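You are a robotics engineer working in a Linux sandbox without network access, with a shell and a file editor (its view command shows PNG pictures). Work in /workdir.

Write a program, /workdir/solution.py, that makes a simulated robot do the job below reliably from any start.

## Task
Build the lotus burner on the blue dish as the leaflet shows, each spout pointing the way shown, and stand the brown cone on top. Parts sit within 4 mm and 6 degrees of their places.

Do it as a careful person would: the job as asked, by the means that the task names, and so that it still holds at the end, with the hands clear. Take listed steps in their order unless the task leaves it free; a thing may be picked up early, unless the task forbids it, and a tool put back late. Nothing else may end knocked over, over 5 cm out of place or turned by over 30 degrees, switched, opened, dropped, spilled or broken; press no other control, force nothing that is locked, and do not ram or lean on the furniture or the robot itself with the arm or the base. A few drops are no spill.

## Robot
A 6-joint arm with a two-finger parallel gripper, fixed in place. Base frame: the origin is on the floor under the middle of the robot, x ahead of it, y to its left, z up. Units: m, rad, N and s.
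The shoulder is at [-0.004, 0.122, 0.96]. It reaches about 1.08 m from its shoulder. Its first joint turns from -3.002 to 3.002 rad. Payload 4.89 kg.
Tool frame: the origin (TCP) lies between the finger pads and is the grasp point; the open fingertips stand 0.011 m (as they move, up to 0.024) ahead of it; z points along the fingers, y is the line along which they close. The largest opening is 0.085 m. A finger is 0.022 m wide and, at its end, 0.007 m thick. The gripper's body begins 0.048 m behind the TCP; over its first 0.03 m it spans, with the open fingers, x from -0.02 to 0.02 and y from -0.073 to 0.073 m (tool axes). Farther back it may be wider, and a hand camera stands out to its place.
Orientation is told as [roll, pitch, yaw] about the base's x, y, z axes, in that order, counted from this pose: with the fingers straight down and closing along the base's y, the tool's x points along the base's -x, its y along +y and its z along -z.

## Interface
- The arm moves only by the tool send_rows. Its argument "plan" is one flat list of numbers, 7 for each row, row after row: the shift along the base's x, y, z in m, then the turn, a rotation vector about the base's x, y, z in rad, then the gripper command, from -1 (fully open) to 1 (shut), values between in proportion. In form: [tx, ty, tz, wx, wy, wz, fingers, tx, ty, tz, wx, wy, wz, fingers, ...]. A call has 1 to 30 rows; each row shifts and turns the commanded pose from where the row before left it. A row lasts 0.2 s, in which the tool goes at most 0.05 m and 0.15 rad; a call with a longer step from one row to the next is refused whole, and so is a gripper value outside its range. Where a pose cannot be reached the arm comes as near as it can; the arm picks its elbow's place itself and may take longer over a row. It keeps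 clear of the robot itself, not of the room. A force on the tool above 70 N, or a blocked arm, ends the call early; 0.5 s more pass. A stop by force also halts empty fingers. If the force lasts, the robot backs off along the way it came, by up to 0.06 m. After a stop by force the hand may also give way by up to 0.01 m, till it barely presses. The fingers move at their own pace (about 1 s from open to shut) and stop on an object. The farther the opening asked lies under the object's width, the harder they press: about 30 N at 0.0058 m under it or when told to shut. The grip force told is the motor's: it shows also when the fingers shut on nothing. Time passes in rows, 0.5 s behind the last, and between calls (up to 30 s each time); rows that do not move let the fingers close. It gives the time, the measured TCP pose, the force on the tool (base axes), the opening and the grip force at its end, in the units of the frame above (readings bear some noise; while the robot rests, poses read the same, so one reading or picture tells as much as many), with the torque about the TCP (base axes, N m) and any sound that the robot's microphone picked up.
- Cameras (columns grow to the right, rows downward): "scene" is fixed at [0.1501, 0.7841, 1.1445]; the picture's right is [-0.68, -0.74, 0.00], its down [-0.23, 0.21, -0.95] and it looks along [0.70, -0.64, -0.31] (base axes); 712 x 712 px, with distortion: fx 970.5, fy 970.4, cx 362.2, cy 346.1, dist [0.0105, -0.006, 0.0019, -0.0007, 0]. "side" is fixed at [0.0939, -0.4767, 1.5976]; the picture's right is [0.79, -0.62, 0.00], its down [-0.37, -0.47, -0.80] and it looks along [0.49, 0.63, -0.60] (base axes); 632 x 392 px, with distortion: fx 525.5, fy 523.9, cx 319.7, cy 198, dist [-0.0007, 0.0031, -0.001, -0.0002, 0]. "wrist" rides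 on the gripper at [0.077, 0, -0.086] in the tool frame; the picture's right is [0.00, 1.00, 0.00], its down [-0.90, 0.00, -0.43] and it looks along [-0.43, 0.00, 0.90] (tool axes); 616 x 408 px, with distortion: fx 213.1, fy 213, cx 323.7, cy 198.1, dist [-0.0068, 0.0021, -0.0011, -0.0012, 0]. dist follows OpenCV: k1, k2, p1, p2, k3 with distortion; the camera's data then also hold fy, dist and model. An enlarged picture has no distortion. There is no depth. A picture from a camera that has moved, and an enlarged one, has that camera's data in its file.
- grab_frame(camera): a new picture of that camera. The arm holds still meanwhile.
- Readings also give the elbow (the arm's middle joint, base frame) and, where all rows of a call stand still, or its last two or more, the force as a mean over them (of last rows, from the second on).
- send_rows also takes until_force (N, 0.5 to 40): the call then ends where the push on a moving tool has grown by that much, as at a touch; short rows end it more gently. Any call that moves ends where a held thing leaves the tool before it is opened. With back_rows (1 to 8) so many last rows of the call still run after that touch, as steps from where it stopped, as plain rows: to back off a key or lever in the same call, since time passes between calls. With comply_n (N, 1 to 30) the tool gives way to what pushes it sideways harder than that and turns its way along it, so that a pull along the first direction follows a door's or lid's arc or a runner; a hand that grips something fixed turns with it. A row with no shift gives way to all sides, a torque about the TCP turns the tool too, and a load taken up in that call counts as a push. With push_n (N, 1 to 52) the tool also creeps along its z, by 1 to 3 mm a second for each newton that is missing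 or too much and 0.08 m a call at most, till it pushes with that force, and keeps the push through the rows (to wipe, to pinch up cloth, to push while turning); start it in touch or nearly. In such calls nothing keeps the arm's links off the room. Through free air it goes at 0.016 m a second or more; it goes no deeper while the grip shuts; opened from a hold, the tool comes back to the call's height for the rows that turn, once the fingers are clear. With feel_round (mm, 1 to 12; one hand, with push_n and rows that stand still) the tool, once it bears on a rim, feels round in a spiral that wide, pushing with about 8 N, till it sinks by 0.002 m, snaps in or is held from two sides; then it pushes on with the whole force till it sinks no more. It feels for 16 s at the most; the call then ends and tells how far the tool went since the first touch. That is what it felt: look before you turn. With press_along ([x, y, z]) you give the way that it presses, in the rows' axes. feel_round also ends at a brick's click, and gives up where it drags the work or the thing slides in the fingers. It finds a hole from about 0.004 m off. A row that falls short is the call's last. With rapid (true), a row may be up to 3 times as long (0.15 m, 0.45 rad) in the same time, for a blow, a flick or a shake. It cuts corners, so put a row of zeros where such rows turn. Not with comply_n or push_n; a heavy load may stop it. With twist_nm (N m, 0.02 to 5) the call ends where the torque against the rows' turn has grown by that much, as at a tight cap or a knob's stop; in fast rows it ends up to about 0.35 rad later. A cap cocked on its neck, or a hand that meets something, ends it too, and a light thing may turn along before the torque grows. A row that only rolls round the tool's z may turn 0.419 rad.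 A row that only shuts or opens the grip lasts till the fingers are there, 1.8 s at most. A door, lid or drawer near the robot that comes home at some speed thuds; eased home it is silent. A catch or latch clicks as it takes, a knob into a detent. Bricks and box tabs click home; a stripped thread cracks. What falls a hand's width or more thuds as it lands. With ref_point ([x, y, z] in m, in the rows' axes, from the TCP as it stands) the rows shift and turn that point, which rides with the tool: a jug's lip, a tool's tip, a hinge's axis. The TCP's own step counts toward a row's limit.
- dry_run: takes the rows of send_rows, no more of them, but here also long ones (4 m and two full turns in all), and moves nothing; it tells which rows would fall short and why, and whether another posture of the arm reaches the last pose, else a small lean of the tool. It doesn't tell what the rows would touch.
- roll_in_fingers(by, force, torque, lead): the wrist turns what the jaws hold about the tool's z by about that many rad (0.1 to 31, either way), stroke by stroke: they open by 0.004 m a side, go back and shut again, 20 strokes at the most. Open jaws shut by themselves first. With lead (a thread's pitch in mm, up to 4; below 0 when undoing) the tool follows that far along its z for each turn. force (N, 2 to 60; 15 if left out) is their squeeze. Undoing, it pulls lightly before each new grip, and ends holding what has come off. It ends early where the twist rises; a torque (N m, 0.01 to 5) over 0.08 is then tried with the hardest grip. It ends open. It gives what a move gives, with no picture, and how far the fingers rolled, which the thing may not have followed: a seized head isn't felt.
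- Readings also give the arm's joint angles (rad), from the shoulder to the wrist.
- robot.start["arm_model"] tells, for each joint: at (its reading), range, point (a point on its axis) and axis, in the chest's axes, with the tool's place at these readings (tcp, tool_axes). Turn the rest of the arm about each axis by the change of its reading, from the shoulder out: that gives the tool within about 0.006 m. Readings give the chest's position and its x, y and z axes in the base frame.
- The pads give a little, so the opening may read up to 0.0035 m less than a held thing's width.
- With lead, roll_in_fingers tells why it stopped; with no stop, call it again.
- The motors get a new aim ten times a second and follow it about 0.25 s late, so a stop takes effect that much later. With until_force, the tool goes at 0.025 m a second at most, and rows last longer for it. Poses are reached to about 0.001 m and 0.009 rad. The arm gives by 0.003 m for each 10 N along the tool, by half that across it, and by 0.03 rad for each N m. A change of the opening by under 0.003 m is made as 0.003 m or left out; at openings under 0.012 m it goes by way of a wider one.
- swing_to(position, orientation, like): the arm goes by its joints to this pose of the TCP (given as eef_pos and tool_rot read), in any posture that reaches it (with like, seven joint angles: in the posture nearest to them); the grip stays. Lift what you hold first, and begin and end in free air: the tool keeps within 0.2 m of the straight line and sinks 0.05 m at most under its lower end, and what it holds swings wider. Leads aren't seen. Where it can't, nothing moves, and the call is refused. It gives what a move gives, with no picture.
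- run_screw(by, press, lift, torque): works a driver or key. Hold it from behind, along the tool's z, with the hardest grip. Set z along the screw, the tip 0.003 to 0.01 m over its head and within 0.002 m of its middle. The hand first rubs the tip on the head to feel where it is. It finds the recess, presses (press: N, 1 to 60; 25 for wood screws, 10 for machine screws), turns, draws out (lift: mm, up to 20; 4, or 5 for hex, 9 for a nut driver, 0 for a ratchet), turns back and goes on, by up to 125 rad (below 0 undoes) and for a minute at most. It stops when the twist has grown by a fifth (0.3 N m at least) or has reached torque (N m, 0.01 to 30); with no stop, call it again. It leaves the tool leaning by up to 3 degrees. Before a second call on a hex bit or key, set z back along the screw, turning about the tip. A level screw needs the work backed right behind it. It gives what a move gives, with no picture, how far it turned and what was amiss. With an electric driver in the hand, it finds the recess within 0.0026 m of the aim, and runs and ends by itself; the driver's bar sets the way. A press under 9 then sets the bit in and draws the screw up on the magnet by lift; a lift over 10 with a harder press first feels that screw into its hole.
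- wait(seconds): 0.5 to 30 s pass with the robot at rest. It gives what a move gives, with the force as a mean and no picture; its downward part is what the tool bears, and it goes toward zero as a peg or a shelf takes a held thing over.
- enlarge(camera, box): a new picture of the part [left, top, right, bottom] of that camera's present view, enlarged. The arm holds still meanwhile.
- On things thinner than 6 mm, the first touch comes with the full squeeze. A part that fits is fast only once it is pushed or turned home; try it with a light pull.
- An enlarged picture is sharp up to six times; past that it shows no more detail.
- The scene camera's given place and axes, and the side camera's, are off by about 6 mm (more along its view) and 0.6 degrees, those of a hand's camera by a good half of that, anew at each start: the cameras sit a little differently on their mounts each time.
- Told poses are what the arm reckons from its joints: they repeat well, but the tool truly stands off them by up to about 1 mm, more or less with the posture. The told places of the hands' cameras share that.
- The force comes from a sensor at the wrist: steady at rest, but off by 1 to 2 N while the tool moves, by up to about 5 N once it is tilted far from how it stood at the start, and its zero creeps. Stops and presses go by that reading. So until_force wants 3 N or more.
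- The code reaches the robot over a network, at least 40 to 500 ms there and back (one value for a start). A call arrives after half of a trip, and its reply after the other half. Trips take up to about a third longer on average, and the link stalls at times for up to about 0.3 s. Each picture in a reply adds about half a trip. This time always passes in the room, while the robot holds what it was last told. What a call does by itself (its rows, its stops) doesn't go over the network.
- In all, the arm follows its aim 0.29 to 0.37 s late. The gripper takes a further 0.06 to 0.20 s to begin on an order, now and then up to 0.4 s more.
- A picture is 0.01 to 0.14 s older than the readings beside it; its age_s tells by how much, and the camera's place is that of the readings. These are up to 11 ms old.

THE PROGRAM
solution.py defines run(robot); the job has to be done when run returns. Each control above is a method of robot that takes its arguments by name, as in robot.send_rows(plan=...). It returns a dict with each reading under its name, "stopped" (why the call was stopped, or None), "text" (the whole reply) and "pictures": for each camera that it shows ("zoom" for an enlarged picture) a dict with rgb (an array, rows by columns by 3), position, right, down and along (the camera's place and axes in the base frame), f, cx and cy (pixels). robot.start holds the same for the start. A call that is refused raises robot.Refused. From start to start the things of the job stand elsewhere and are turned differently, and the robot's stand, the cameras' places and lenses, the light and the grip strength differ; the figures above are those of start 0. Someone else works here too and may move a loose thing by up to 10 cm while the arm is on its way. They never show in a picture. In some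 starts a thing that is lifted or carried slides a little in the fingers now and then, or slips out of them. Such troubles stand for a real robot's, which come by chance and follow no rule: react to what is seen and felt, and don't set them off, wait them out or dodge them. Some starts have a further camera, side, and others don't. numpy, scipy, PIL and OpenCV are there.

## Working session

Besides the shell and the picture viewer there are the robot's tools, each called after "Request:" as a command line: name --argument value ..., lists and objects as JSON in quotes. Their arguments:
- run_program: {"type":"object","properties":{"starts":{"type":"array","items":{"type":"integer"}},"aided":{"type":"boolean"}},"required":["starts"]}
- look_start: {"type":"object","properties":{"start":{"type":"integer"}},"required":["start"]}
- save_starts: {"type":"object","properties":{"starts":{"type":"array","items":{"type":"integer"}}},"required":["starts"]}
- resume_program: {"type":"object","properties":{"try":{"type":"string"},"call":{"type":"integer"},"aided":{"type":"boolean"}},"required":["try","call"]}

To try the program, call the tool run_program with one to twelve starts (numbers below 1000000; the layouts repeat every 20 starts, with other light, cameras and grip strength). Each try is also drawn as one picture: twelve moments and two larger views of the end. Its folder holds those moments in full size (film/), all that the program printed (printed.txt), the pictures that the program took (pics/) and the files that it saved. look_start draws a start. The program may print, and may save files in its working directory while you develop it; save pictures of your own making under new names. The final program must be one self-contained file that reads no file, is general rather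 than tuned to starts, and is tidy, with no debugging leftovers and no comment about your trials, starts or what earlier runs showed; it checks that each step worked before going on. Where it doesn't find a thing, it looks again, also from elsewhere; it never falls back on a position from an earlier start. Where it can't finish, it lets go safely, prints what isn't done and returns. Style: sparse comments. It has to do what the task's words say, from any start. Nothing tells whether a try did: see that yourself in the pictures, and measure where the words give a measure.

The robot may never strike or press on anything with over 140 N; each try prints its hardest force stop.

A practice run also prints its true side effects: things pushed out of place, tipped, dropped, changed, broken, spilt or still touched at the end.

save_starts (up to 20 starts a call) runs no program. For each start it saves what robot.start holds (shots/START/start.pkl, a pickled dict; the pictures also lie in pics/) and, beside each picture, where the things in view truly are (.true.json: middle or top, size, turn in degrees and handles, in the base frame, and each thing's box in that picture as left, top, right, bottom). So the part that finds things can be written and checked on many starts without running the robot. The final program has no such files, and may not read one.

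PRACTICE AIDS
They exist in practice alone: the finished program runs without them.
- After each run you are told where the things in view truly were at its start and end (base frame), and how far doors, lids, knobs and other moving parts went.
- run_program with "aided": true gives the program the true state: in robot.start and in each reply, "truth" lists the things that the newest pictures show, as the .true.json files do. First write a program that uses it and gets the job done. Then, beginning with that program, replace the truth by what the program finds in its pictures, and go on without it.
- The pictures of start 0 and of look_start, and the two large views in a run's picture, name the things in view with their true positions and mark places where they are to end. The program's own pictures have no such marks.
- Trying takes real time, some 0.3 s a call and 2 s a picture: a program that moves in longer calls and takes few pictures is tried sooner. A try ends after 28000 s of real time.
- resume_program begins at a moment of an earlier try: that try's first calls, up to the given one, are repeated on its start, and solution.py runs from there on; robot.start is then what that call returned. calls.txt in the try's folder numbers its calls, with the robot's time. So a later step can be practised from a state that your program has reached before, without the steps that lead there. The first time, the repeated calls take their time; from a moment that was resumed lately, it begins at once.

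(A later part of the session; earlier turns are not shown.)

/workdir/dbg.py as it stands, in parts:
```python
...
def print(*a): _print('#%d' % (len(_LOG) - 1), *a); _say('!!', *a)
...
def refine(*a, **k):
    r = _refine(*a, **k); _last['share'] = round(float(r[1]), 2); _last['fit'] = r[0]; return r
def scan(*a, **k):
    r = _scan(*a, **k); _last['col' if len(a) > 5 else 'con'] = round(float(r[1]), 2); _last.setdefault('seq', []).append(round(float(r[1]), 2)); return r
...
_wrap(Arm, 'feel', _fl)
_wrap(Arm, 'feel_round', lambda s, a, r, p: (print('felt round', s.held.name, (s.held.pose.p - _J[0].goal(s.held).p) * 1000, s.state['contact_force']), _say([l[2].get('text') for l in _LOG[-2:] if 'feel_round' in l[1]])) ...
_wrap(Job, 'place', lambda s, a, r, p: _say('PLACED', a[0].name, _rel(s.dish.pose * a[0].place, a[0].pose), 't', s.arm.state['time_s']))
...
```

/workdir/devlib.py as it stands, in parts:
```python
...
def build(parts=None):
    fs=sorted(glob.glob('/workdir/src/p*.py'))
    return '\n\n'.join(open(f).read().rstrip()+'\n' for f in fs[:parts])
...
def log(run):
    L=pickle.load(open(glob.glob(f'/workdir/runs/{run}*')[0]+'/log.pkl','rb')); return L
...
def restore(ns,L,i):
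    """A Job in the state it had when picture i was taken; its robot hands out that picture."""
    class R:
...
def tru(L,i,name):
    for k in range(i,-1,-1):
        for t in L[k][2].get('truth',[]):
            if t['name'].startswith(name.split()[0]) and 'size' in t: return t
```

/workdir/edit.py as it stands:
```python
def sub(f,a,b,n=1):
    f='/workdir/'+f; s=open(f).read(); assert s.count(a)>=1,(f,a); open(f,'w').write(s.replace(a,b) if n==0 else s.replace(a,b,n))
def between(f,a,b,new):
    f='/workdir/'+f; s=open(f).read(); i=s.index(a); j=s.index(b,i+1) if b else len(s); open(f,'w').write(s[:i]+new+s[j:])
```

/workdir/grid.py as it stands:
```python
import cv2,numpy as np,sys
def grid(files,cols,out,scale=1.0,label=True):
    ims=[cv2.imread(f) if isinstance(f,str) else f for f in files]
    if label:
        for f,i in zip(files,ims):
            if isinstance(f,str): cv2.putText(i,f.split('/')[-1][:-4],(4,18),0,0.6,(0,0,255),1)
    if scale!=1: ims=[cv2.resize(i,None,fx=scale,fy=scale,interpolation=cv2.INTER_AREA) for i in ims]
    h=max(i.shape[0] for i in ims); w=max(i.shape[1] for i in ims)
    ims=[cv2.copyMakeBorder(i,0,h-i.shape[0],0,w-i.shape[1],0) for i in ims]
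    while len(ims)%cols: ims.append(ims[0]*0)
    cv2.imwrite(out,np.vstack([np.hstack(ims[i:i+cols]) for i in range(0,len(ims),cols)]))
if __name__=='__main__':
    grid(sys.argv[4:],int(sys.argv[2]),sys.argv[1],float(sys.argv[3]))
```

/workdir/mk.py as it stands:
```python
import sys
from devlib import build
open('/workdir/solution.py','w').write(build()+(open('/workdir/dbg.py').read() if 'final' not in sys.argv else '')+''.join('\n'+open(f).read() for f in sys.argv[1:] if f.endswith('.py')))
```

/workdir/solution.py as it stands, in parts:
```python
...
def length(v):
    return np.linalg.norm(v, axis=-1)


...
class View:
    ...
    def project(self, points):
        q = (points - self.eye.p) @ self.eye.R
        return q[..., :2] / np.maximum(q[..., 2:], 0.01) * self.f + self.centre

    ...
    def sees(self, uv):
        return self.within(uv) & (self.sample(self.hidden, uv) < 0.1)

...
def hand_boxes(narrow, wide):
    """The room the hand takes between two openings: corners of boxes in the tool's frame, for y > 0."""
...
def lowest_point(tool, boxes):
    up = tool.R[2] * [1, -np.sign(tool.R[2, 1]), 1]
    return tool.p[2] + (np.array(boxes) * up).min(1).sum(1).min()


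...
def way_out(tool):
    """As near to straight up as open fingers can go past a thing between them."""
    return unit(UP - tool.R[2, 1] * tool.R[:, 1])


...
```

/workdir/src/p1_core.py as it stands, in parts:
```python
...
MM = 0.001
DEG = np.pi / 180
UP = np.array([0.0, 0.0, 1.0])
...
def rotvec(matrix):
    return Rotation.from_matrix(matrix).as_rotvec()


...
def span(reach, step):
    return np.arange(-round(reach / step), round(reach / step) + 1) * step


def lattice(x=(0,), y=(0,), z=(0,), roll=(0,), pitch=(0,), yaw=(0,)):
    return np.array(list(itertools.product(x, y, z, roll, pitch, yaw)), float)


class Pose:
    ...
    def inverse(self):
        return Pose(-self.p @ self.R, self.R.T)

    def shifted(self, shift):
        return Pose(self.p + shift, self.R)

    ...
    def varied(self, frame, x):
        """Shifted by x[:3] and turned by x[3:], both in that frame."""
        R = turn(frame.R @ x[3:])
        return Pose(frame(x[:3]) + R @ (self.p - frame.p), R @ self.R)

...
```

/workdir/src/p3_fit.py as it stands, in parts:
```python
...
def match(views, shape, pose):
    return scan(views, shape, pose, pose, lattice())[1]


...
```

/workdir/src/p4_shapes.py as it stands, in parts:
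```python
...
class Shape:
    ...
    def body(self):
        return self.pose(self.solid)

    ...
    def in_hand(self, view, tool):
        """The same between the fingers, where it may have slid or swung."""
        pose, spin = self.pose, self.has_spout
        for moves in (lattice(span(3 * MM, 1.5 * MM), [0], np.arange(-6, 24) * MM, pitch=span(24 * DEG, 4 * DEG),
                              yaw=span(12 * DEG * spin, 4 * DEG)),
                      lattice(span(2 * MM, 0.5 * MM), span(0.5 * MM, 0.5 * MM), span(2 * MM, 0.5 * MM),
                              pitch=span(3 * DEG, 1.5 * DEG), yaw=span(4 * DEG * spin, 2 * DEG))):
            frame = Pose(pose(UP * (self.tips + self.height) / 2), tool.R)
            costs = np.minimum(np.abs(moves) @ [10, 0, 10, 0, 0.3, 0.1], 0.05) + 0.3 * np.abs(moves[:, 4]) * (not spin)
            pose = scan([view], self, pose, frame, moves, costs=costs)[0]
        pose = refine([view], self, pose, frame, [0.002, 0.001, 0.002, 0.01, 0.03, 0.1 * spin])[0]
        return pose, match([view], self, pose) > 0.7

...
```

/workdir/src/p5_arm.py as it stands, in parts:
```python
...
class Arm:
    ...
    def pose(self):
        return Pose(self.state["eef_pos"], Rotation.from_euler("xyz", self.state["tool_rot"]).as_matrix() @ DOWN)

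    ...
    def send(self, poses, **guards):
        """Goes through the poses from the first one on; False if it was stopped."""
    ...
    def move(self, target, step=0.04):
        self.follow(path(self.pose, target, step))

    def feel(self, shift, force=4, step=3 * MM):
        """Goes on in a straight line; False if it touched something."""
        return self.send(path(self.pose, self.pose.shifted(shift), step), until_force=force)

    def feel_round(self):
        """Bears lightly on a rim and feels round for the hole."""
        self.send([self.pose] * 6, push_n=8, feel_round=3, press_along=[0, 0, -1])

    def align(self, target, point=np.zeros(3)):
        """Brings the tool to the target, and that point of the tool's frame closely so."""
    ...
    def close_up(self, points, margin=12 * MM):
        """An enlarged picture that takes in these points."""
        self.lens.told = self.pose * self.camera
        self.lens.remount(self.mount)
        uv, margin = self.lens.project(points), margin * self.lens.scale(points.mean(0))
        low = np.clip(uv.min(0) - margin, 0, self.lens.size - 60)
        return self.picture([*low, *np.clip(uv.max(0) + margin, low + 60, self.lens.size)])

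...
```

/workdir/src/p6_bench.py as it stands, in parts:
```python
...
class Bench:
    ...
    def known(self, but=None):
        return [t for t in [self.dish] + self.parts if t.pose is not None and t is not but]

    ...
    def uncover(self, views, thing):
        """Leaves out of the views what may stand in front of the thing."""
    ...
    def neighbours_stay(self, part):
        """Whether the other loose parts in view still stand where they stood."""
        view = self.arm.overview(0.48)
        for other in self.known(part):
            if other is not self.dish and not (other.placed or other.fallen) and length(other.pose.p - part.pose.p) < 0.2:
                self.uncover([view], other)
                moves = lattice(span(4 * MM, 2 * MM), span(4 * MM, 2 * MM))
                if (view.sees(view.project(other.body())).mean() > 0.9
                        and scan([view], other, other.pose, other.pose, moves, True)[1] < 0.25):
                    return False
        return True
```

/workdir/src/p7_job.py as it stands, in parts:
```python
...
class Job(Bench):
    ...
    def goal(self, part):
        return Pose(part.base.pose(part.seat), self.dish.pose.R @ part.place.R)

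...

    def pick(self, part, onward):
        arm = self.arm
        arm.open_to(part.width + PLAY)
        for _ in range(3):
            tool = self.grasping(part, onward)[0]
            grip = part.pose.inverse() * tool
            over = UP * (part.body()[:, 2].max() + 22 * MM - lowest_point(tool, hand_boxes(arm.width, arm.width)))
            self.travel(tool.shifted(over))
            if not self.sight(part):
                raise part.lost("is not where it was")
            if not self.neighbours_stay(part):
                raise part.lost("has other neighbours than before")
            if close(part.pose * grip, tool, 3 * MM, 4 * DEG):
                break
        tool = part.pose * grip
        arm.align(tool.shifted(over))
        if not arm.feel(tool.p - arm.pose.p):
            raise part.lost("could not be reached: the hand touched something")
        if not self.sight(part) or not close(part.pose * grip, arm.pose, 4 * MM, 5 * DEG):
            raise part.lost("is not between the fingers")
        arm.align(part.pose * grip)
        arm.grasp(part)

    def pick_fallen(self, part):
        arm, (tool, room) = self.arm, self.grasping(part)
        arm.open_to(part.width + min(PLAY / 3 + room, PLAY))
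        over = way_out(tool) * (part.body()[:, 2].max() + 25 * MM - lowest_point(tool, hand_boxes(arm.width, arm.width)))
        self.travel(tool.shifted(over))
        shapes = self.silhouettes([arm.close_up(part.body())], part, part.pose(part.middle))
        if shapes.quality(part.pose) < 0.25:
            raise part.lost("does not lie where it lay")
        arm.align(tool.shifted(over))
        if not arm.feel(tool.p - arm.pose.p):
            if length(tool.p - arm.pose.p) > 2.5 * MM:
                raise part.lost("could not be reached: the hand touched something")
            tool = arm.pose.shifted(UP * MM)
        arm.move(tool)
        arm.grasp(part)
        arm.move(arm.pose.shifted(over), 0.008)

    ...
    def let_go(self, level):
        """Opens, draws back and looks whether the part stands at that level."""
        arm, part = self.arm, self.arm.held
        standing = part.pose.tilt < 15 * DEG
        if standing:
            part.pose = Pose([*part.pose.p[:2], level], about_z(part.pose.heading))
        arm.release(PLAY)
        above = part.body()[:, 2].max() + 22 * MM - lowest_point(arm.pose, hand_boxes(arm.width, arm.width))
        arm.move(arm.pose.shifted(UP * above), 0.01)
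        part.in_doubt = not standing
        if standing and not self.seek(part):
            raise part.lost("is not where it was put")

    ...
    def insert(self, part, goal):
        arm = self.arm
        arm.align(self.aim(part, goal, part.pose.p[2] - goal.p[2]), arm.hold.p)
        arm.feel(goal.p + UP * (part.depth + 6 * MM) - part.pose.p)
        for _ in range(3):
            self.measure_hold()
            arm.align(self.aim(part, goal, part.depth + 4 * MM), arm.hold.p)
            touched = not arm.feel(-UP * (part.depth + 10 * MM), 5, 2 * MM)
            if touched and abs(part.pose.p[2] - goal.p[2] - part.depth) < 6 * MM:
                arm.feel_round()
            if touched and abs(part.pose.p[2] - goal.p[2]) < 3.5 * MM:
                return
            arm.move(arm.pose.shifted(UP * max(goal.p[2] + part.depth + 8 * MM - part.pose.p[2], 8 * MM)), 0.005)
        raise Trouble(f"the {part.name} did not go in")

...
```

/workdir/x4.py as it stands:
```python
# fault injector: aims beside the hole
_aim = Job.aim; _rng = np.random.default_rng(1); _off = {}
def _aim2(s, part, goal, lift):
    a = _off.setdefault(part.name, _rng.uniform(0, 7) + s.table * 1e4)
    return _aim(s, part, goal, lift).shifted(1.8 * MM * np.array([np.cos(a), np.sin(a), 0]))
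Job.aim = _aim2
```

```bash
cd /workdir && sed -n 48,60p runs/018_start148/detail.txt | cut -c1-220; python3 -c "
from devlib import *
L=log('018_start148')
for i in (135,143,145,146,147,150,152,153):
    if L[i][3]: print(i,tru(L,i,'green bowl'))
"
```

```text
#129 grasp green bowl ('yaw', 100, 'lean', 0, 'in part', 0) room 9.5
#131   sight green bowl True 0.96 0.84 [ 0.16 -0.64] -0.4 vs truth [ 0.3 -0.9 -0.1] 0.0
#135   sight green bowl True 0.93 0.79 [ 0.2  -0.31] -0.3 vs truth [ 0.4 -1.2 -0.1] -0.3
#143 !! hold green bowl True [-1.66  0.5   3.21] [ 0.08 -2.96  0.15]
#143   hold True 0.96 0.84 foot [-1.66  0.5   3.21] rot [ 0.08 -2.96  0.15] w 0.0564 vs truth [-0.3 -0.6 -1. ] -0.4
#145   dish True 0.97 [0.29 0.32 0.03]
#146   sight short stem True 0.83 0.96 [0.22 0.23] 0.0 vs truth [-0.4  0.  -0.1] 
#147 !! hold green bowl True [-3.82 -0.32  4.22] [ 0.02 -8.76 -0.2 ]
#147   hold True 0.92 0.56 foot [-3.82 -0.32  4.22] rot [ 0.02 -8.76 -0.2 ] w 0.0564 vs truth [-0.1  0.5 -2.7] -0.6
#147 !! the green bowl needs another grip
#150 !! hold green bowl True [ 2.77  0.35 -1.27] [-0.38  5.83 -0.43]
#150   hold True 0.94 0.8 foot [ 2.77  0.35 -1.27] rot [-0.38  5.83 -0.43] w 0.0564 vs truth [-1.   0.  -0.5] 0.4
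#156   feel False [-118.93  -81.85  -40.91] F [-0.5, 0.1, 0.0]
135 {'name': 'green leaf bowl', 'centre': [0.647, 0.01, 0.755], 'size': [0.069, 0.057, 0.03], 'yaw': -80.0, 'tilt': 0, 'foot_top_z': [0.74, 0.77]}
143 {'name': 'green leaf bowl', 'centre': [0.647, 0.01, 0.807], 'size': [0.069, 0.057, 0.03], 'yaw': -80.0, 'tilt': 3, 'foot_top_z': [0.79, 0.823]}
145 {'name': 'green leaf bowl', 'centre': [0.805, 0.144, 0.919], 'size': [0.069, 0.057, 0.03], 'yaw': 158.0, 'tilt': 2, 'foot_top_z': [0.903, 0.935]}
146 {'name': 'green leaf bowl', 'centre': [0.805, 0.144, 0.919], 'size': [0.069, 0.057, 0.03], 'yaw': 158.0, 'tilt': 2, 'foot_top_z': [0.903, 0.935]}
147 {'name': 'green leaf bowl', 'centre': [0.805, 0.144, 0.919], 'size': [0.069, 0.057, 0.03], 'yaw': 158.0, 'tilt': 2, 'foot_top_z': [0.903, 0.935]}
150 {'name': 'green leaf bowl', 'centre': [0.643, 0.079, 0.803], 'size': [0.069, 0.057, 0.03], 'yaw': -180.0, 'tilt': 7, 'foot_top_z': [0.784, 0.822]}
```

View /workdir/tmp/v.png

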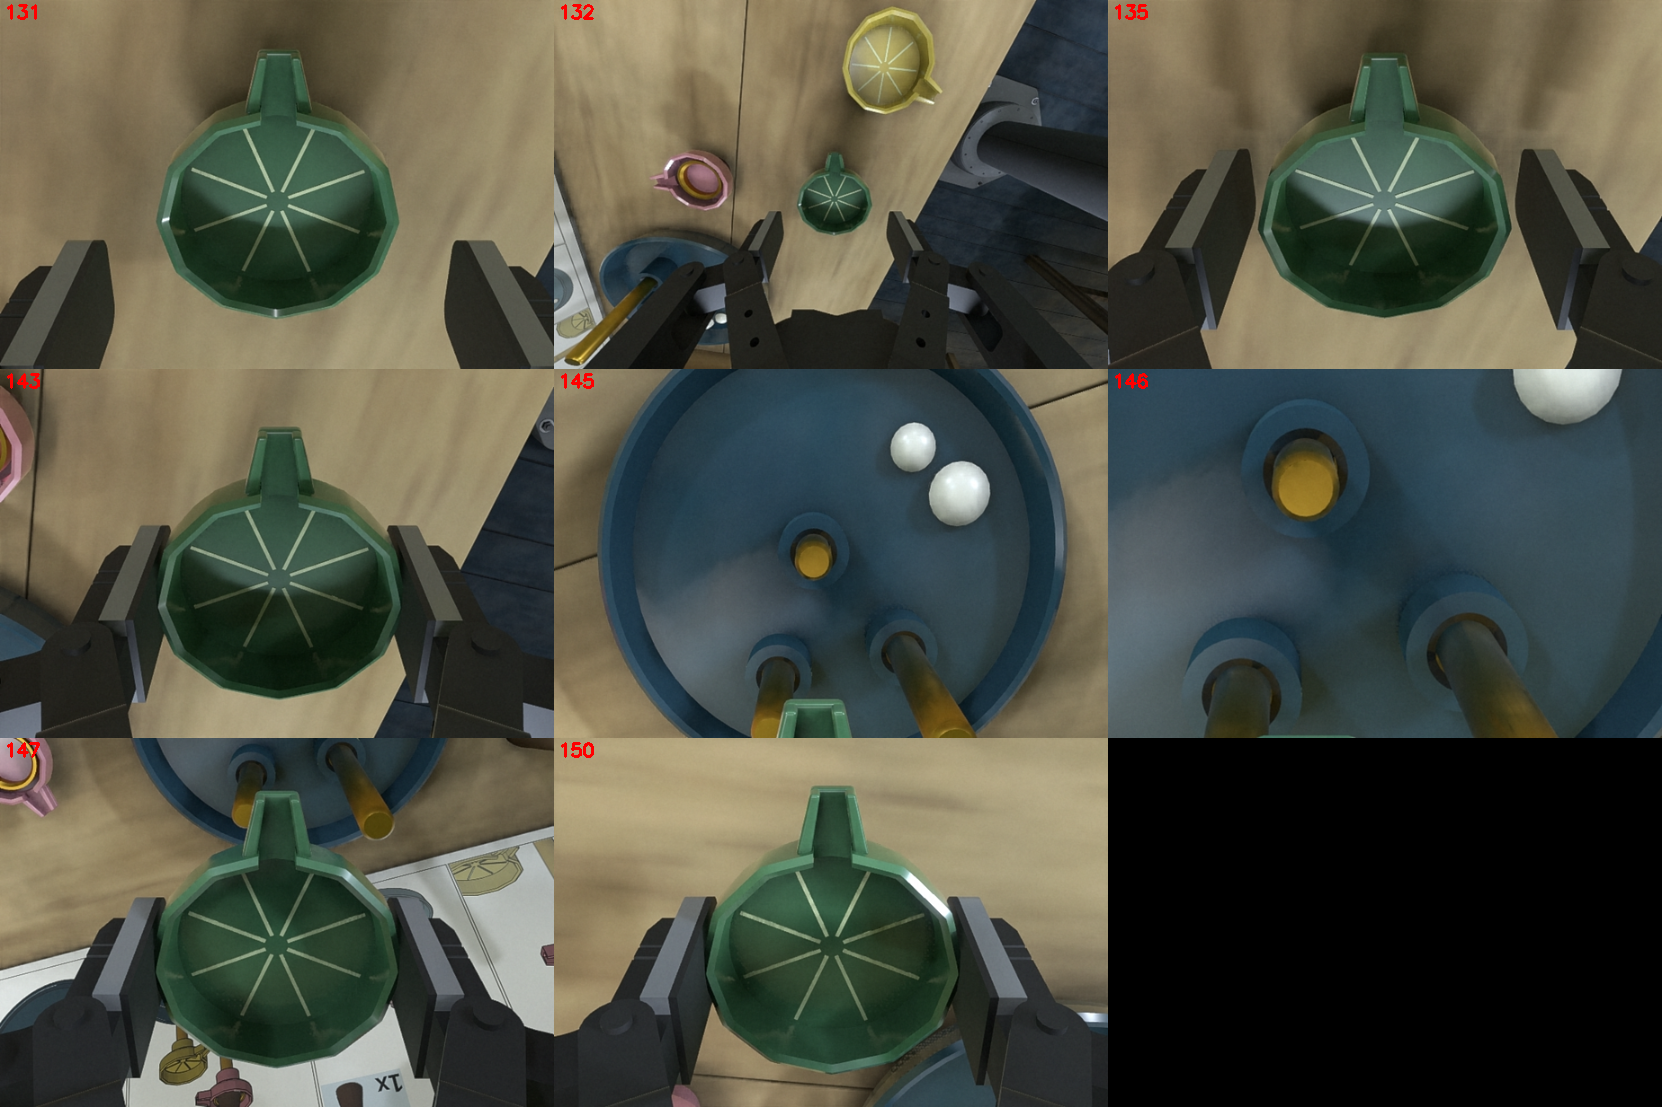

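```bash
cd /workdir && cat reg.py; ls -la runs/*/log.pkl | awk '{print $5,$9}' | tail -50; sed -n 1,30p runs/018_start147/detail.txt | cut -c1-600
```

```text
"""offline regression of sight / measure_hold over logged pictures"""
import sys,re,time
from devlib import *
from multiprocessing import Pool
exec(build())
def err(part,t):
    c=part.pose(UP*(0.042 if 'cone' in part.name else part.height)/2+np.array([0.006*part.has_spout,0,0]))
    return (c-t['centre'])*1000, (wrap(part.pose.heading-t['yaw']*DEG)/DEG if part.has_spout else 0.0)
def one(d):
    cv2.setNumThreads(1)
    L=pickle.load(open(d+'/log.pkl','rb')); out=[]
    for l in open(d+'/detail.txt'):
        m=re.match(r'#(\d+)\s+(sight (\w+ \w+)|hold) (True|False)',l)
        if not m: continue
        i=int(m[1])
        if 'snap' not in L[i][2]: continue
        kind='sight' if m[3] else 'hold'
        if kind not in sys.argv: continue
        j=restore(globals(),L,i); part=[p for p in j.parts if p.name==m[3]][0] if m[3] else j.arm.held
        if "cone" in sys.argv and "cone" not in part.name: continue
        t=tru(L,i,part.name)
        if t is None or part.pose is None: continue
        before=err(part,t); t0=time.time(); h=part.pose
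        r=j.sight(part) if m[3] else j.measure_hold()
        e=err(part,t)
        out.append((d[-12:],i,kind,part.name,bool(r),before,e,part.pose.tilt/DEG-t.get('tilt',0),time.time()-t0))
    return out
if __name__=='__main__':
    ds=[d for a in sys.argv[1:] if a[0]=='0' for d in sorted(glob.glob(f'runs/{a}*')) if os.path.exists(d+'/detail.txt') and os.path.exists(d+'/log.pkl')]
    with Pool(2) as p: R=sum(p.map(one,ds,1),[])
    for r in R:
        if not r[4] or length(r[6][0])>2.8 or abs(r[6][1])>2.5 or abs(r[7])>2.5: print(*r[:5],'before',r[5][0].round(1),round(r[5][1]),'after',r[6][0].round(1),round(r[6][1],1),'dtilt',round(r[7],1))
    for k in ('sight','hold'):
        for n in ('stem','bowl','cone'):
            q=[r for r in R if r[2]==k and n in r[3] and r[4]]
            if q: print(k,n,len(q),'pos med/95',np.percentile([length(r[6][0]) for r in q],[50,95]),'yaw',np.percentile([abs(r[6][1]) for r in q],[50,95]),'tilt',np.percentile([abs(r[7]) for r in q],[50,95]),'t',round(np.mean([r[8] for r in q]),2))
19068345 runs/005_start109/log.pkl
19894833 runs/006_start110/log.pkl
26010450 runs/007_start110/log.pkl
27458918 runs/007_start112/log.pkl
26722655 runs/008_start113/log.pkl
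31734895 runs/008_start114/log.pkl
30991661 runs/008_start115/log.pkl
26182791 runs/008_start116/log.pkl
25537216 runs/008_start117/log.pkl
26311159 runs/008_start118/log.pkl
24015374 runs/008_start119/log.pkl
32824079 runs/008_start120/log.pkl
26032315 runs/010_start121/log.pkl
39678106 runs/010_start122/log.pkl
30052401 runs/010_start123/log.pkl
26205459 runs/010_start124/log.pkl
27142742 runs/010_start125/log.pkl
3657621 runs/010_start126/log.pkl
31141373 runs/010_start127/log.pkl
31652564 runs/010_start128/log.pkl
15092111 runs/010_start129/log.pkl
32200483 runs/010_start130/log.pkl
3654865 runs/011_start126/log.pkl
28629446 runs/011_start131/log.pkl
23051795 runs/011_start132/log.pkl
22744237 runs/011_start133/log.pkl
22878516 runs/011_start134/log.pkl
24497004 runs/011_start135/log.pkl
12752037 runs/012_start126/log.pkl
18747536 runs/012_start131/log.pkl
25528770 runs/012_start136/log.pkl
30523572 runs/013_start121/log.pkl
32919965 runs/013_start122/log.pkl
27127466 runs/013_start129/log.pkl
13420180 runs/016_start133/log.pkl
32818507 runs/017_start137/log.pkl
32058430 runs/017_start138/log.pkl
38430207 runs/017_start139/log.pkl
28606308 runs/017_start140/log.pkl
32889332 runs/017_start141/log.pkl
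26716461 runs/017_start142/log.pkl
24815297 runs/017_start143/log.pkl
26072946 runs/017_start144/log.pkl
33384177 runs/017_start145/log.pkl
25659874 runs/017_start146/log.pkl
30456898 runs/017_start147/log.pkl
35587395 runs/017_start148/log.pkl
43751422 runs/018_start145/log.pkl
35344284 runs/018_start147/log.pkl
31430091 runs/018_start148/log.pkl
#20 cal [795.47 284.1  739.7 ] -84.7 [-3.8   0.42 -0.97 -4.51  0.91 -3.88]
#20 survey [('sho', [609.0, 326.0]), ('med', [745.0, 445.0]), ('lon', [790.0, 449.0]), ('gre', [714.0, 94.0]), ('yel', [818.0, 95.0]), ('pin', [644.0, 227.0]), ('bro', [612.0, 462.0])] ['leaflet', 'rack']
#21 grasp short stem ('yaw', 98, 'lean', 0, 'in part', 0) room 12.0
#21 grasp medium stem ('yaw', 154, 'lean', 0, 'in part', 0) room 11.8
#21 grasp long stem ('yaw', 98, 'lean', 0, 'in part', 0) room 12.0
#21 grasp short stem ('yaw', 98, 'lean', 0, 'in part', 0) room 12.0
#23 grasp short stem ('yaw', 98, 'lean', 0, 'in part', 0) room 12.0
#25   sight short stem True 0.97 1.0 [-0.12 -0.03] 0.0 vs truth [ 0.1 -0.4 -0.3] 
#31   sight short stem True 0.97 0.96 [-0.02 -0.18] 0.0 vs truth [ 0.1 -0.6 -0.3] 
#36   hold True 0.97 0.96 foot [-0.   -0.04 -0.35] rot [-0.  0.  0.] w 0.012 vs truth [ 0.6 -0.6  0.8] 
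#38   dish True 0.98 [ 0.24 -0.03 -0.04]
#39   hold True 0.93 0.98 foot [ 0.   -0.2  -0.89] rot [ 0.  0. -0.] w 0.012 vs truth [ 0.7 -1.  -0.1] 
#41   hold True 0.93 0.98 foot [0.   0.07 0.86] rot [-0. -0.  0.] w 0.012 vs truth [ 0.5 -0.8  0.1] 
#44   hold True 0.93 0.98 foot [-0.   0.2 -0.2] rot [-0.  0.  0.] w 0.012 vs truth [ 0.6 -0.5  0.1] 
#48   feel False [ 0.42 -1.13 17.48] F [-0.7, 1.1, 0.0]
#49 !! STOP stopped in row 5: it sank and bears again, or is held from two sides; the commanded pose is now the measured one
#50 !! felt round short stem [-1.92 -3.84  0.18] [-4.8, -3.2, 1.1]
#50 ["time_s: 100.5\neef_pos: [0.7833, 0.2752, 0.7978]\ntool_rot: [-0.009, 0.002, 1.705]\ncontact_force: [-4.8, -3.0, 0.8]\nmean force: [-1.87, 1.33, 5.84]\ntorque: [-0.1, 0.02, 0.0]\nwidth: 0.0116\ngripper_force: 40.0\njoint angles: [0.19, 0.86, 0.0, 1.241, 2.11, 1.573, -1.515]\nelbow: [0.3751, 0.0681, 1.2369]\njoints allow a turn about the tool's z of: [4.538, -1.396]\nthe tool went since the first touch: [-0.0033, -0.0029, -0.0001]\nchest position: [-0.0002, -0.0001, 0.9602]\nchest axes: [[1.0, -0.0001, 0.0001], [0.0001, 1.0, 0.0001], [-0.0001, -0.0001, 1.0]]\nstopped in row 5: it sank and 
#54   sight short stem True 0.93 0.87 [-0.36  0.53] 0.0 vs truth [-0.4 -0.3 -0.3] 
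#54 !! the short stem does not sit right
#80   sight short stem True 0.96 0.93 [0.56 0.32] 0.0 vs truth [-0.4  0.  -0.3] 
#82   sight short stem True 0.96 0.96 [0.07 0.06] 0.0 vs truth [-0.4  0.1 -0.3] 
#84   sight short stem True 0.96 0.96 [ 0.05 -0.03] 0.0 vs truth [-0.3  0.1 -0.3] 
#84 survey [('med', [745.0, 445.0]), ('lon', [790.0, 449.0]), ('gre', [714.0, 94.0]), ('yel', [818.0, 95.0]), ('pin', [644.0, 227.0]), ('bro', [612.0, 462.0])] ['leaflet', 'rack']
#85 grasp medium stem ('yaw', -26, 'lean', 0, 'in part', 0) room 11.8
#85 grasp long stem ('yaw', -98, 'lean', 0, 'in part', 0) room 12.0
#85 grasp medium stem ('yaw', -26, 'lean', 0, 'in part', 0) room 11.8
#87 grasp medium stem ('yaw', -26, 'lean', 0, 'in part', 0) room 11.8
#89   sight medium stem True 0.96 0.9 [0.14 0.16] 0.0 vs truth [ 0.6  0.4 -0.3] 
#93   sight medium stem True 0.93 0.88 [-0.77  0.08] 0.0 vs truth [-0.2  0.4 -0.3] 
```

```bash
cd /workdir && python3 - <<'E'
from edit import *
sub('src/p5_arm.py','''    def feel_round(self):
        """Bears lightly on a rim and feels round for the hole."""
        self.send([self.pose] * 6, push_n=8, feel_round=3, press_along=[0, 0, -1])

''','')
between('src/p7_job.py','            touched = not arm.feel(-UP * (part.depth + 10 * MM)','            arm.move(arm.pose.shifted(UP * max(goal.p[2] + part.depth','''            for force in (5, 10):
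                touched = not arm.feel(UP * (goal.p[2] - 6 * MM - part.pose.p[2]), force, 2 * MM)
                if touched and abs(part.pose.p[2] - goal.p[2]) < 3.5 * MM:
                    return
''')
s=open('dbg.py').read()
s='\n'.join(l for l in s.split('\n') if "'feel_round'" not in l)
open('dbg.py','w').write(s)
E
sed -n '/def insert/,/did not go in/p' src/p7_job.py; cat edit.py; time python3 reg.py 018 017 013 010 hold
```

```text
    def insert(self, part, goal):
        arm = self.arm
        arm.align(self.aim(part, goal, part.pose.p[2] - goal.p[2]), arm.hold.p)
        arm.feel(goal.p + UP * (part.depth + 6 * MM) - part.pose.p)
        for _ in range(3):
            self.measure_hold()
            arm.align(self.aim(part, goal, part.depth + 4 * MM), arm.hold.p)
            for force in (5, 10):
                touched = not arm.feel(UP * (goal.p[2] - 6 * MM - part.pose.p[2]), force, 2 * MM)
                if touched and abs(part.pose.p[2] - goal.p[2]) < 3.5 * MM:
                    return
            arm.move(arm.pose.shifted(UP * max(goal.p[2] + part.depth + 8 * MM - part.pose.p[2], 8 * MM)), 0.005)
        raise Trouble(f"the {part.name} did not go in")
def sub(f,a,b,n=1):
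    f='/workdir/'+f; s=open(f).read(); assert s.count(a)>=1,(f,a); open(f,'w').write(s.replace(a,b) if n==0 else s.replace(a,b,n))
def between(f,a,b,new):
    f='/workdir/'+f; s=open(f).read(); i=s.index(a); j=s.index(b,i+1) if b else len(s); open(f,'w').write(s[:i]+new+s[j:])
018_start148 70 hold medium stem True before [ 2.4 -0.8 16.2] 0 after [ 2.2 -1.1  2. ] 0.0 dtilt 0.0
018_start148 73 hold medium stem True before [ 0.9 -1.9  2.4] 0 after [ 1.1 -1.5  2.3] 0.0 dtilt 0.0
018_start148 75 hold medium stem True before [ 2.  -1.1  2. ] 0 after [ 2.  -1.2  1.7] 0.0 dtilt 0.1
018_start148 147 hold green bowl True before [-1.2  1.3  2.8] -1 after [-0.1  0.5 -2.7] -0.6 dtilt 6.8
017_start141 256 hold brown cone True before [-0.3  1.3  1.3] 0 after [-0.2  0.9  2.8] 0.0 dtilt 0.9
017_start141 260 hold brown cone True before [-0.3  0.2  3.8] 0 after [-0.3  0.5  2.8] 0.0 dtilt -0.7
017_start147 248 hold brown cone True before [ 0.9 -0.3 -0.7] 0 after [-0.1  1.1  2.6] 0.0 dtilt 0.7
010_start123 284 hold brown cone True before [-0.2 -1.4  1.4] 0 after [-0.5 -1.9  2. ] 0.0 dtilt 0.4
hold stem 333 pos med/95 [0.77 1.87] yaw [0. 0.] tilt [0.13 0.83] t 0.02
hold bowl 315 pos med/95 [1.14 1.84] yaw [0.38 0.84] tilt [0.37 0.89] t 0.78
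hold cone 104 pos med/95 [1.28 2.66] yaw [0. 0.] tilt [0.55 1.57] t 0.05
real	2m16.306s
user	3m55.507s
sys	0m29.221s
```

```bash
cd /workdir && cat > t_ih.py <<'E'
from devlib import *
exec(build())
L=log('018_start148'); i=147
j=restore(globals(),L,i); part=j.arm.held; arm=j.arm
view=arm.close_up(np.vstack([part.body(), part.body() - 20 * MM * UP]), 8 * MM); tool=arm.pose
self=part
pose=part.pose; spin=1
def rep(p): 
    h=tool.inverse()*p; return (h.p-arm.hold.p)*1000, rotvec(h.R@arm.hold.R.T)/DEG, round(match([view],part,p),3)
for moves in (lattice(span(3 * MM, 1.5 * MM), [0], np.arange(-6, 24) * MM, pitch=span(24 * DEG, 4 * DEG),
                      yaw=span(12 * DEG * spin, 4 * DEG)),
              lattice(span(2 * MM, 0.5 * MM), span(0.5 * MM, 0.5 * MM), span(2 * MM, 0.5 * MM),
                      pitch=span(3 * DEG, 1.5 * DEG), yaw=span(4 * DEG * spin, 2 * DEG)))+(lattice(span(2 * MM, 0.5 * MM), span(0.5 * MM, 0.5 * MM), span(2 * MM, 0.5 * MM),
                      pitch=span(3 * DEG, 1.5 * DEG), yaw=span(4 * DEG * spin, 2 * DEG)),)*2:
    frame = Pose(pose(UP * (self.tips + self.height) / 2), tool.R)
    costs = np.minimum(np.abs(moves) @ [10, 0, 10, 0, 0.3, 0.1], 0.05) + 0.3 * np.abs(moves[:, 4]) * (not spin)
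    pose = scan([view], self, pose, frame, moves, costs=costs)[0]
    print(*rep(pose))
    q,sh=refine([view], self, pose, frame, [0.002, 0.001, 0.002, 0.01, 0.03, 0.1 * spin]); print('   ',*rep(q),sh)
    q,sh=refine([view], self, q, frame, [0.002, 0.001, 0.002, 0.01, 0.03, 0.1 * spin]); print('   ',*rep(q),sh)
for d in (-6,-3,0,3,6):
    q,sh=refine([view], self, pose.varied(frame,np.array([0,0,0,0,d*DEG,0])), frame, [0.002, 0.001, 0.002, 0.01, 0.03, 0.1 * spin]); print(d,*rep(q),sh)
E
python3 t_ih.py
```

```text
[-4.06  0.    4.68] [ 0. -8.  0.] 0.924
    [-4.15 -0.25  4.43] [-0.04 -9.1  -0.07] 0.928 0.5699481865284974
    [-4.05 -0.27  4.35] [-0.06 -9.05 -0.21] 0.921 0.5803108808290155
[-4.06 -0.5   4.68] [ 0. -8.  0.] 0.927
    [-3.82 -0.32  4.22] [ 0.02 -8.76 -0.2 ] 0.924 0.5647668393782384
    [-3.94 -0.28  4.29] [-0.02 -8.89 -0.22] 0.921 0.5751295336787565
[-4.06 -0.5   4.68] [ 0. -8.  0.] 0.927
    [-3.81 -0.32  4.22] [ 0.02 -8.75 -0.2 ] 0.924 0.5699481865284974
    [-3.97 -0.29  4.31] [-0.01 -8.94 -0.22] 0.922 0.5854922279792746
[-4.06 -0.5   4.68] [ 0. -8.  0.] 0.927
    [-3.81 -0.32  4.22] [ 0.02 -8.75 -0.2 ] 0.924 0.5699481865284974
    [-3.97 -0.29  4.31] [-0.01 -8.94 -0.22] 0.922 0.5854922279792746
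-6 [-5.55 -0.3   4.89] [  0.02 -12.03  -0.13] 0.91 0.520618556701031
-3 [-4.41 -0.34  4.53] [ 0.05 -9.58 -0.17] 0.926 0.6082474226804123
0 [-3.81 -0.32  4.22] [ 0.02 -8.75 -0.2 ] 0.924 0.5699481865284974
3 [-0.95 -0.4   2.68] [ 0.08 -2.85 -0.01] 0.939 0.8195876288659794
6 [-0.58 -0.41  2.56] [ 0.11 -1.75 -0.02] 0.929 0.8505154639175257
```

```bash
cd /workdir && python3 - <<'E'
from edit import *
sub('src/p4_shapes.py','''        pose = refine([view], self, pose, frame, [0.002, 0.001, 0.002, 0.01, 0.03, 0.1 * spin])[0]
''','''        fits = [refine([view], self, pose.varied(frame, swing), frame, [0.002, 0.001, 0.002, 0.01, 0.03, 0.1 * spin])
                for swing in lattice(pitch=span(4 * DEG * spin, 4 * DEG))]
        pose = max(fits, key=lambda t: t[1])[0]
''')
E
time python3 reg.py 018 017 013 010 hold; awk 'length>120{print FILENAME":"FNR": "length}' src/*.py; python3 -m pyflakes solution.py 2>&1 | head
```

```text
018_start148 70 hold medium stem True before [ 2.4 -0.8 16.2] 0 after [ 2.2 -1.1  2. ] 0.0 dtilt 0.0
018_start148 73 hold medium stem True before [ 0.9 -1.9  2.4] 0 after [ 1.1 -1.5  2.3] 0.0 dtilt 0.0
018_start148 75 hold medium stem True before [ 2.  -1.1  2. ] 0 after [ 2.  -1.2  1.7] 0.0 dtilt 0.1
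017_start141 256 hold brown cone True before [-0.3  1.3  1.3] 0 after [-0.2  0.9  2.8] 0.0 dtilt 0.9
017_start141 260 hold brown cone True before [-0.3  0.2  3.8] 0 after [-0.3  0.5  2.8] 0.0 dtilt -0.7
017_start147 248 hold brown cone True before [ 0.9 -0.3 -0.7] 0 after [-0.1  1.1  2.6] 0.0 dtilt 0.7
010_start123 284 hold brown cone True before [-0.2 -1.4  1.4] 0 after [-0.5 -1.9  2. ] 0.0 dtilt 0.4
hold stem 333 pos med/95 [0.77 1.87] yaw [0. 0.] tilt [0.13 0.83] t 0.02
hold bowl 315 pos med/95 [1.16 1.84] yaw [0.38 0.82] tilt [0.38 0.89] t 0.77
hold cone 104 pos med/95 [1.28 2.66] yaw [0. 0.] tilt [0.55 1.57] t 0.05
src/p6_bench.py:348: 122
src/p7_job.py:153: 121
python3.13: No module named pyflakes
real	2m13.921s
user	3m55.476s
sys	0m26.323s
```

```bash
cd /workdir && python3 - <<'E'
from edit import *
sub('src/p6_bench.py','''        for other in self.known(part):
            if other is not self.dish and not (other.placed or other.fallen) and length(other.pose.p - part.pose.p) < 0.2:
                self.uncover([view], other)
                moves = lattice(span(4 * MM, 2 * MM), span(4 * MM, 2 * MM))
                if (view.sees(view.project(other.body())).mean() > 0.9
                        and scan([view], other, other.pose, other.pose, moves, True)[1] < 0.25):
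                    return False
''','''        moves = lattice(span(4 * MM, 2 * MM), span(4 * MM, 2 * MM))
        for other in self.known(part):
            if other is self.dish or other.placed or other.fallen or length(other.pose.p - part.pose.p) > 0.2:
                continue
            self.uncover([view], other)
            if (view.sees(view.project(other.body())).mean() > 0.9
                    and scan([view], other, other.pose, other.pose, moves, True)[1] < 0.25):
                return False
''')
sub('src/p7_job.py','''    def pick(self, part, onward):''','''    def clearing(self, tool, part):
        """How far the tool has to rise till the fingers are well over the part."""
        return part.body()[:, 2].max() + 22 * MM - lowest_point(tool, hand_boxes(self.arm.width, self.arm.width))

    def pick(self, part, onward):''')
sub('src/p7_job.py','''over = UP * (part.body()[:, 2].max() + 22 * MM - lowest_point(tool, hand_boxes(arm.width, arm.width)))''','''over = UP * self.clearing(tool, part)''')
sub('src/p7_job.py','''over = way_out(tool) * (part.body()[:, 2].max() + 25 * MM - lowest_point(tool, hand_boxes(arm.width, arm.width)))''','''over = way_out(tool) * (self.clearing(tool, part) + 3 * MM)''')
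sub('src/p7_job.py','''        above = part.body()[:, 2].max() + 22 * MM - lowest_point(arm.pose, hand_boxes(arm.width, arm.width))
        arm.move(arm.pose.shifted(UP * above), 0.01)''','''        arm.move(arm.pose.shifted(UP * self.clearing(arm.pose, part)), 0.01)''')
E
python3 mk.py final; python3 - <<'E'
import ast,collections,re
s=open('/workdir/solution.py').read(); t=ast.parse(s)
names=collections.Counter(re.findall(r'\w+',s))
for n in ast.walk(t):
    if isinstance(n,(ast.FunctionDef,ast.ClassDef)) and names[n.name]<2: print('unused def',n.name)
    if isinstance(n,ast.Name) and isinstance(n.ctx,ast.Store) and names[n.id]<2: print('unused var',n.id)
    if isinstance(n,ast.Attribute) and isinstance(n.ctx,ast.Store) and names[n.attr]<2: print('unused attr',n.attr)
    if isinstance(n,ast.alias) and names[(n.asname or n.name)]<2: print('unused import',n.name)
    if isinstance(n,ast.FunctionDef):
        loads={m.id for m in ast.walk(n) if isinstance(m,ast.Name) and isinstance(m.ctx,ast.Load)}
        for a in [m.id for m in ast.walk(n) if isinstance(m,ast.Name) and isinstance(m.ctx,ast.Store)]+[a.arg for a in n.args.args]:
            if a not in loads and a not in('_','self'): print('unused local',n.name,a)
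E
python3 mk.py x4.py
```

```text
unused local wrist_joints ahead
unused def run
unused def __call__
unused def __mul__
unused local edges view
unused local edges pose
```

Request:
run_program --starts '[145,147]' --aided true

```text
start 145: the program ran to its end; ended at 435 s after 275 calls; force stops 0; side effects: none; picture: runs/019_start145/film.png
truly, at the start (base frame, m): short brass stem middle [0.847, 0.255, 0.763], turned 7.0 degrees; green leaf bowl middle [0.671, 0.005, 0.755], turned 113.0 degrees; medium brass stem middle [0.789, 0.307, 0.781], turned 88.0 degrees; yellow leaf bowl middle [0.775, 0.002, 0.755], turned -77.0 degrees; long brass stem middle [0.834, 0.305, 0.799], turned 88.0 degrees; pink leaf bowl middle [0.792, -0.138, 0.755], turned 159.0 degrees; brown smoke-fall cone middle [0.697, 0.099, 0.761], turned -57.0 degrees
truly, at the end (base frame, m): short brass stem middle [0.808, 0.137, 0.772], turned 5.0 degrees; green leaf bowl middle [0.802, 0.139, 0.796], turned 161.0 degrees; medium brass stem middle [0.846, 0.11, 0.79], turned 87.0 degrees; yellow leaf bowl middle [0.842, 0.113, 0.832], turned 145.0 degrees; long brass stem middle [0.853, 0.157, 0.808], turned 86.0 degrees; pink leaf bowl middle [0.852, 0.151, 0.868], turned -97.0 degrees; brown smoke-fall cone middle [0.853, 0.157, 0.892], turned -58.0 degrees; blue pond dish middle [0.818, 0.141, 0.754], turned -92.0 degrees; burner leaflet middle [1.029, 0.134, 0.873], turned -92.0 degrees
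truly, parts that move: sampler box lid flap turns from 90 (shut) to 0 (open) degrees: 0 at the start, 0 to 0 on the way, 0 at the end; sampler box lid turns from 90 (shut) to 0 (open) degrees: 0 at the start, 0 to 0 on the way, 0 at the end; sampler box left lid wing turns from 90 (shut) to 0 (open) degrees: 0 at the start, 0 to 0 on the way, 0 at the end; sampler box right lid wing turns from 90 (shut) to 0 (open) degrees: 0 at the start, 0 to 0 on the way, 0 at the end; sampler box back wall turns from 90 (shut) to 0 (open) degrees: -0 at the start, -0 to -0 on the way, -0 at the end; sampler box left back ear turns from 90 (shut) to 0 (open) degrees: 0 at the start, 0 to 0 on the way, 0 at the end; sampler box right back ear turns from 90 (shut) to 0 (open) degrees: 0 at the start, 0 to 0 on the way, 0 at the end
#149 hold green bowl True [-0.24  0.93  2.49] [ 0.1  -2.98 -0.29]
#275 The burner is built.
#275 TRUE sho 0.4, med 0.1, lon 0.5, gre 0.5/1, yel 1.1/1, pin 0.3/1, bro 0.5
#275 cpu 38 calls 276

start 147: the program ran to its end; ended at 603 s after 334 calls; force stops 0; side effects: none; picture: runs/019_start147/film.png
truly, at the start (base frame, m): short brass stem middle [0.609, 0.326, 0.763], turned 40.0 degrees; green leaf bowl middle [0.712, 0.098, 0.755], turned 110.0 degrees; medium brass stem middle [0.745, 0.445, 0.781], turned 95.0 degrees; yellow leaf bowl middle [0.813, 0.092, 0.755], turned -155.0 degrees; long brass stem middle [0.79, 0.449, 0.799], turned 95.0 degrees; pink leaf bowl middle [0.647, 0.222, 0.755], turned -58.0 degrees; brown smoke-fall cone middle [0.612, 0.462, 0.761], turned -15.0 degrees; sampler box left lid wing middle [0.713, -0.197, 0.741], turned to 0.0 degrees (shut 90.0, open 0.0); sampler box lid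 flap middle [0.805, -0.09, 0.741], turned to 0.0 degrees (shut 90.0, open 0.0); sampler box left back ear middle [0.713, -0.307, 0.741], turned to 0.0 degrees (shut 90.0, open 0.0); sampler box lid middle [0.814, -0.191, 0.741], turned to 0.0 degrees (shut 90.0, open 0.0)
truly, at the end (base frame, m): short brass stem middle [0.786, 0.279, 0.772], turned 44.0 degrees; green leaf bowl middle [0.781, 0.281, 0.796], turned 168.0 degrees; medium brass stem middle [0.828, 0.258, 0.79], turned 96.0 degrees; yellow leaf bowl middle [0.823, 0.26, 0.832], turned 152.0 degrees; long brass stem middle [0.828, 0.305, 0.808], turned 97.0 degrees; pink leaf bowl middle [0.828, 0.299, 0.868], turned -90.0 degrees; brown smoke-fall cone middle [0.829, 0.304, 0.892], turned -13.0 degrees; blue pond dish middle [0.796, 0.285, 0.754], turned -85.0 degrees; burner leaflet middle [1.005, 0.303, 0.873], turned -85.0 degrees
truly, parts that move: sampler box left lid wing turns from 90 (shut) to 0 (open) degrees: 0 at the start, 0 to 0 on the way, 0 at the end; sampler box lid flap turns from 90 (shut) to 0 (open) degrees: 0 at the start, 0 to 0 on the way, 0 at the end; sampler box left back ear turns from 90 (shut) to 0 (open) degrees: 0 at the start, 0 to 0 on the way, 0 at the end; sampler box lid turns from 90 (shut) to 0 (open) degrees: 0 at the start, 0 to 0 on the way, 0 at the end; sampler box right lid wing turns from 90 (shut) to 0 (open) degrees: 0 at the start, 0 to 0 on the way, 0 at the end; sampler box back wall turns from 90 (shut) to 0 (open) degrees: -0 at the start, -0 to -0 on the way, -0 at the end; sampler box right back ear turns from 90 (shut) to 0 (open) degrees: 0 at the start, 0 to 0 on the way, 0 at the end
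#68 the short stem did not go in
#78 parked short stem 0 true 0
#334 The burner is built.
#334 TRUE sho 1.2, med 0.6, lon 0.4, gre 0.7/1, yel 0.9/1, pin 0.3/1, bro 1.1
#334 cpu 41 calls 335
```

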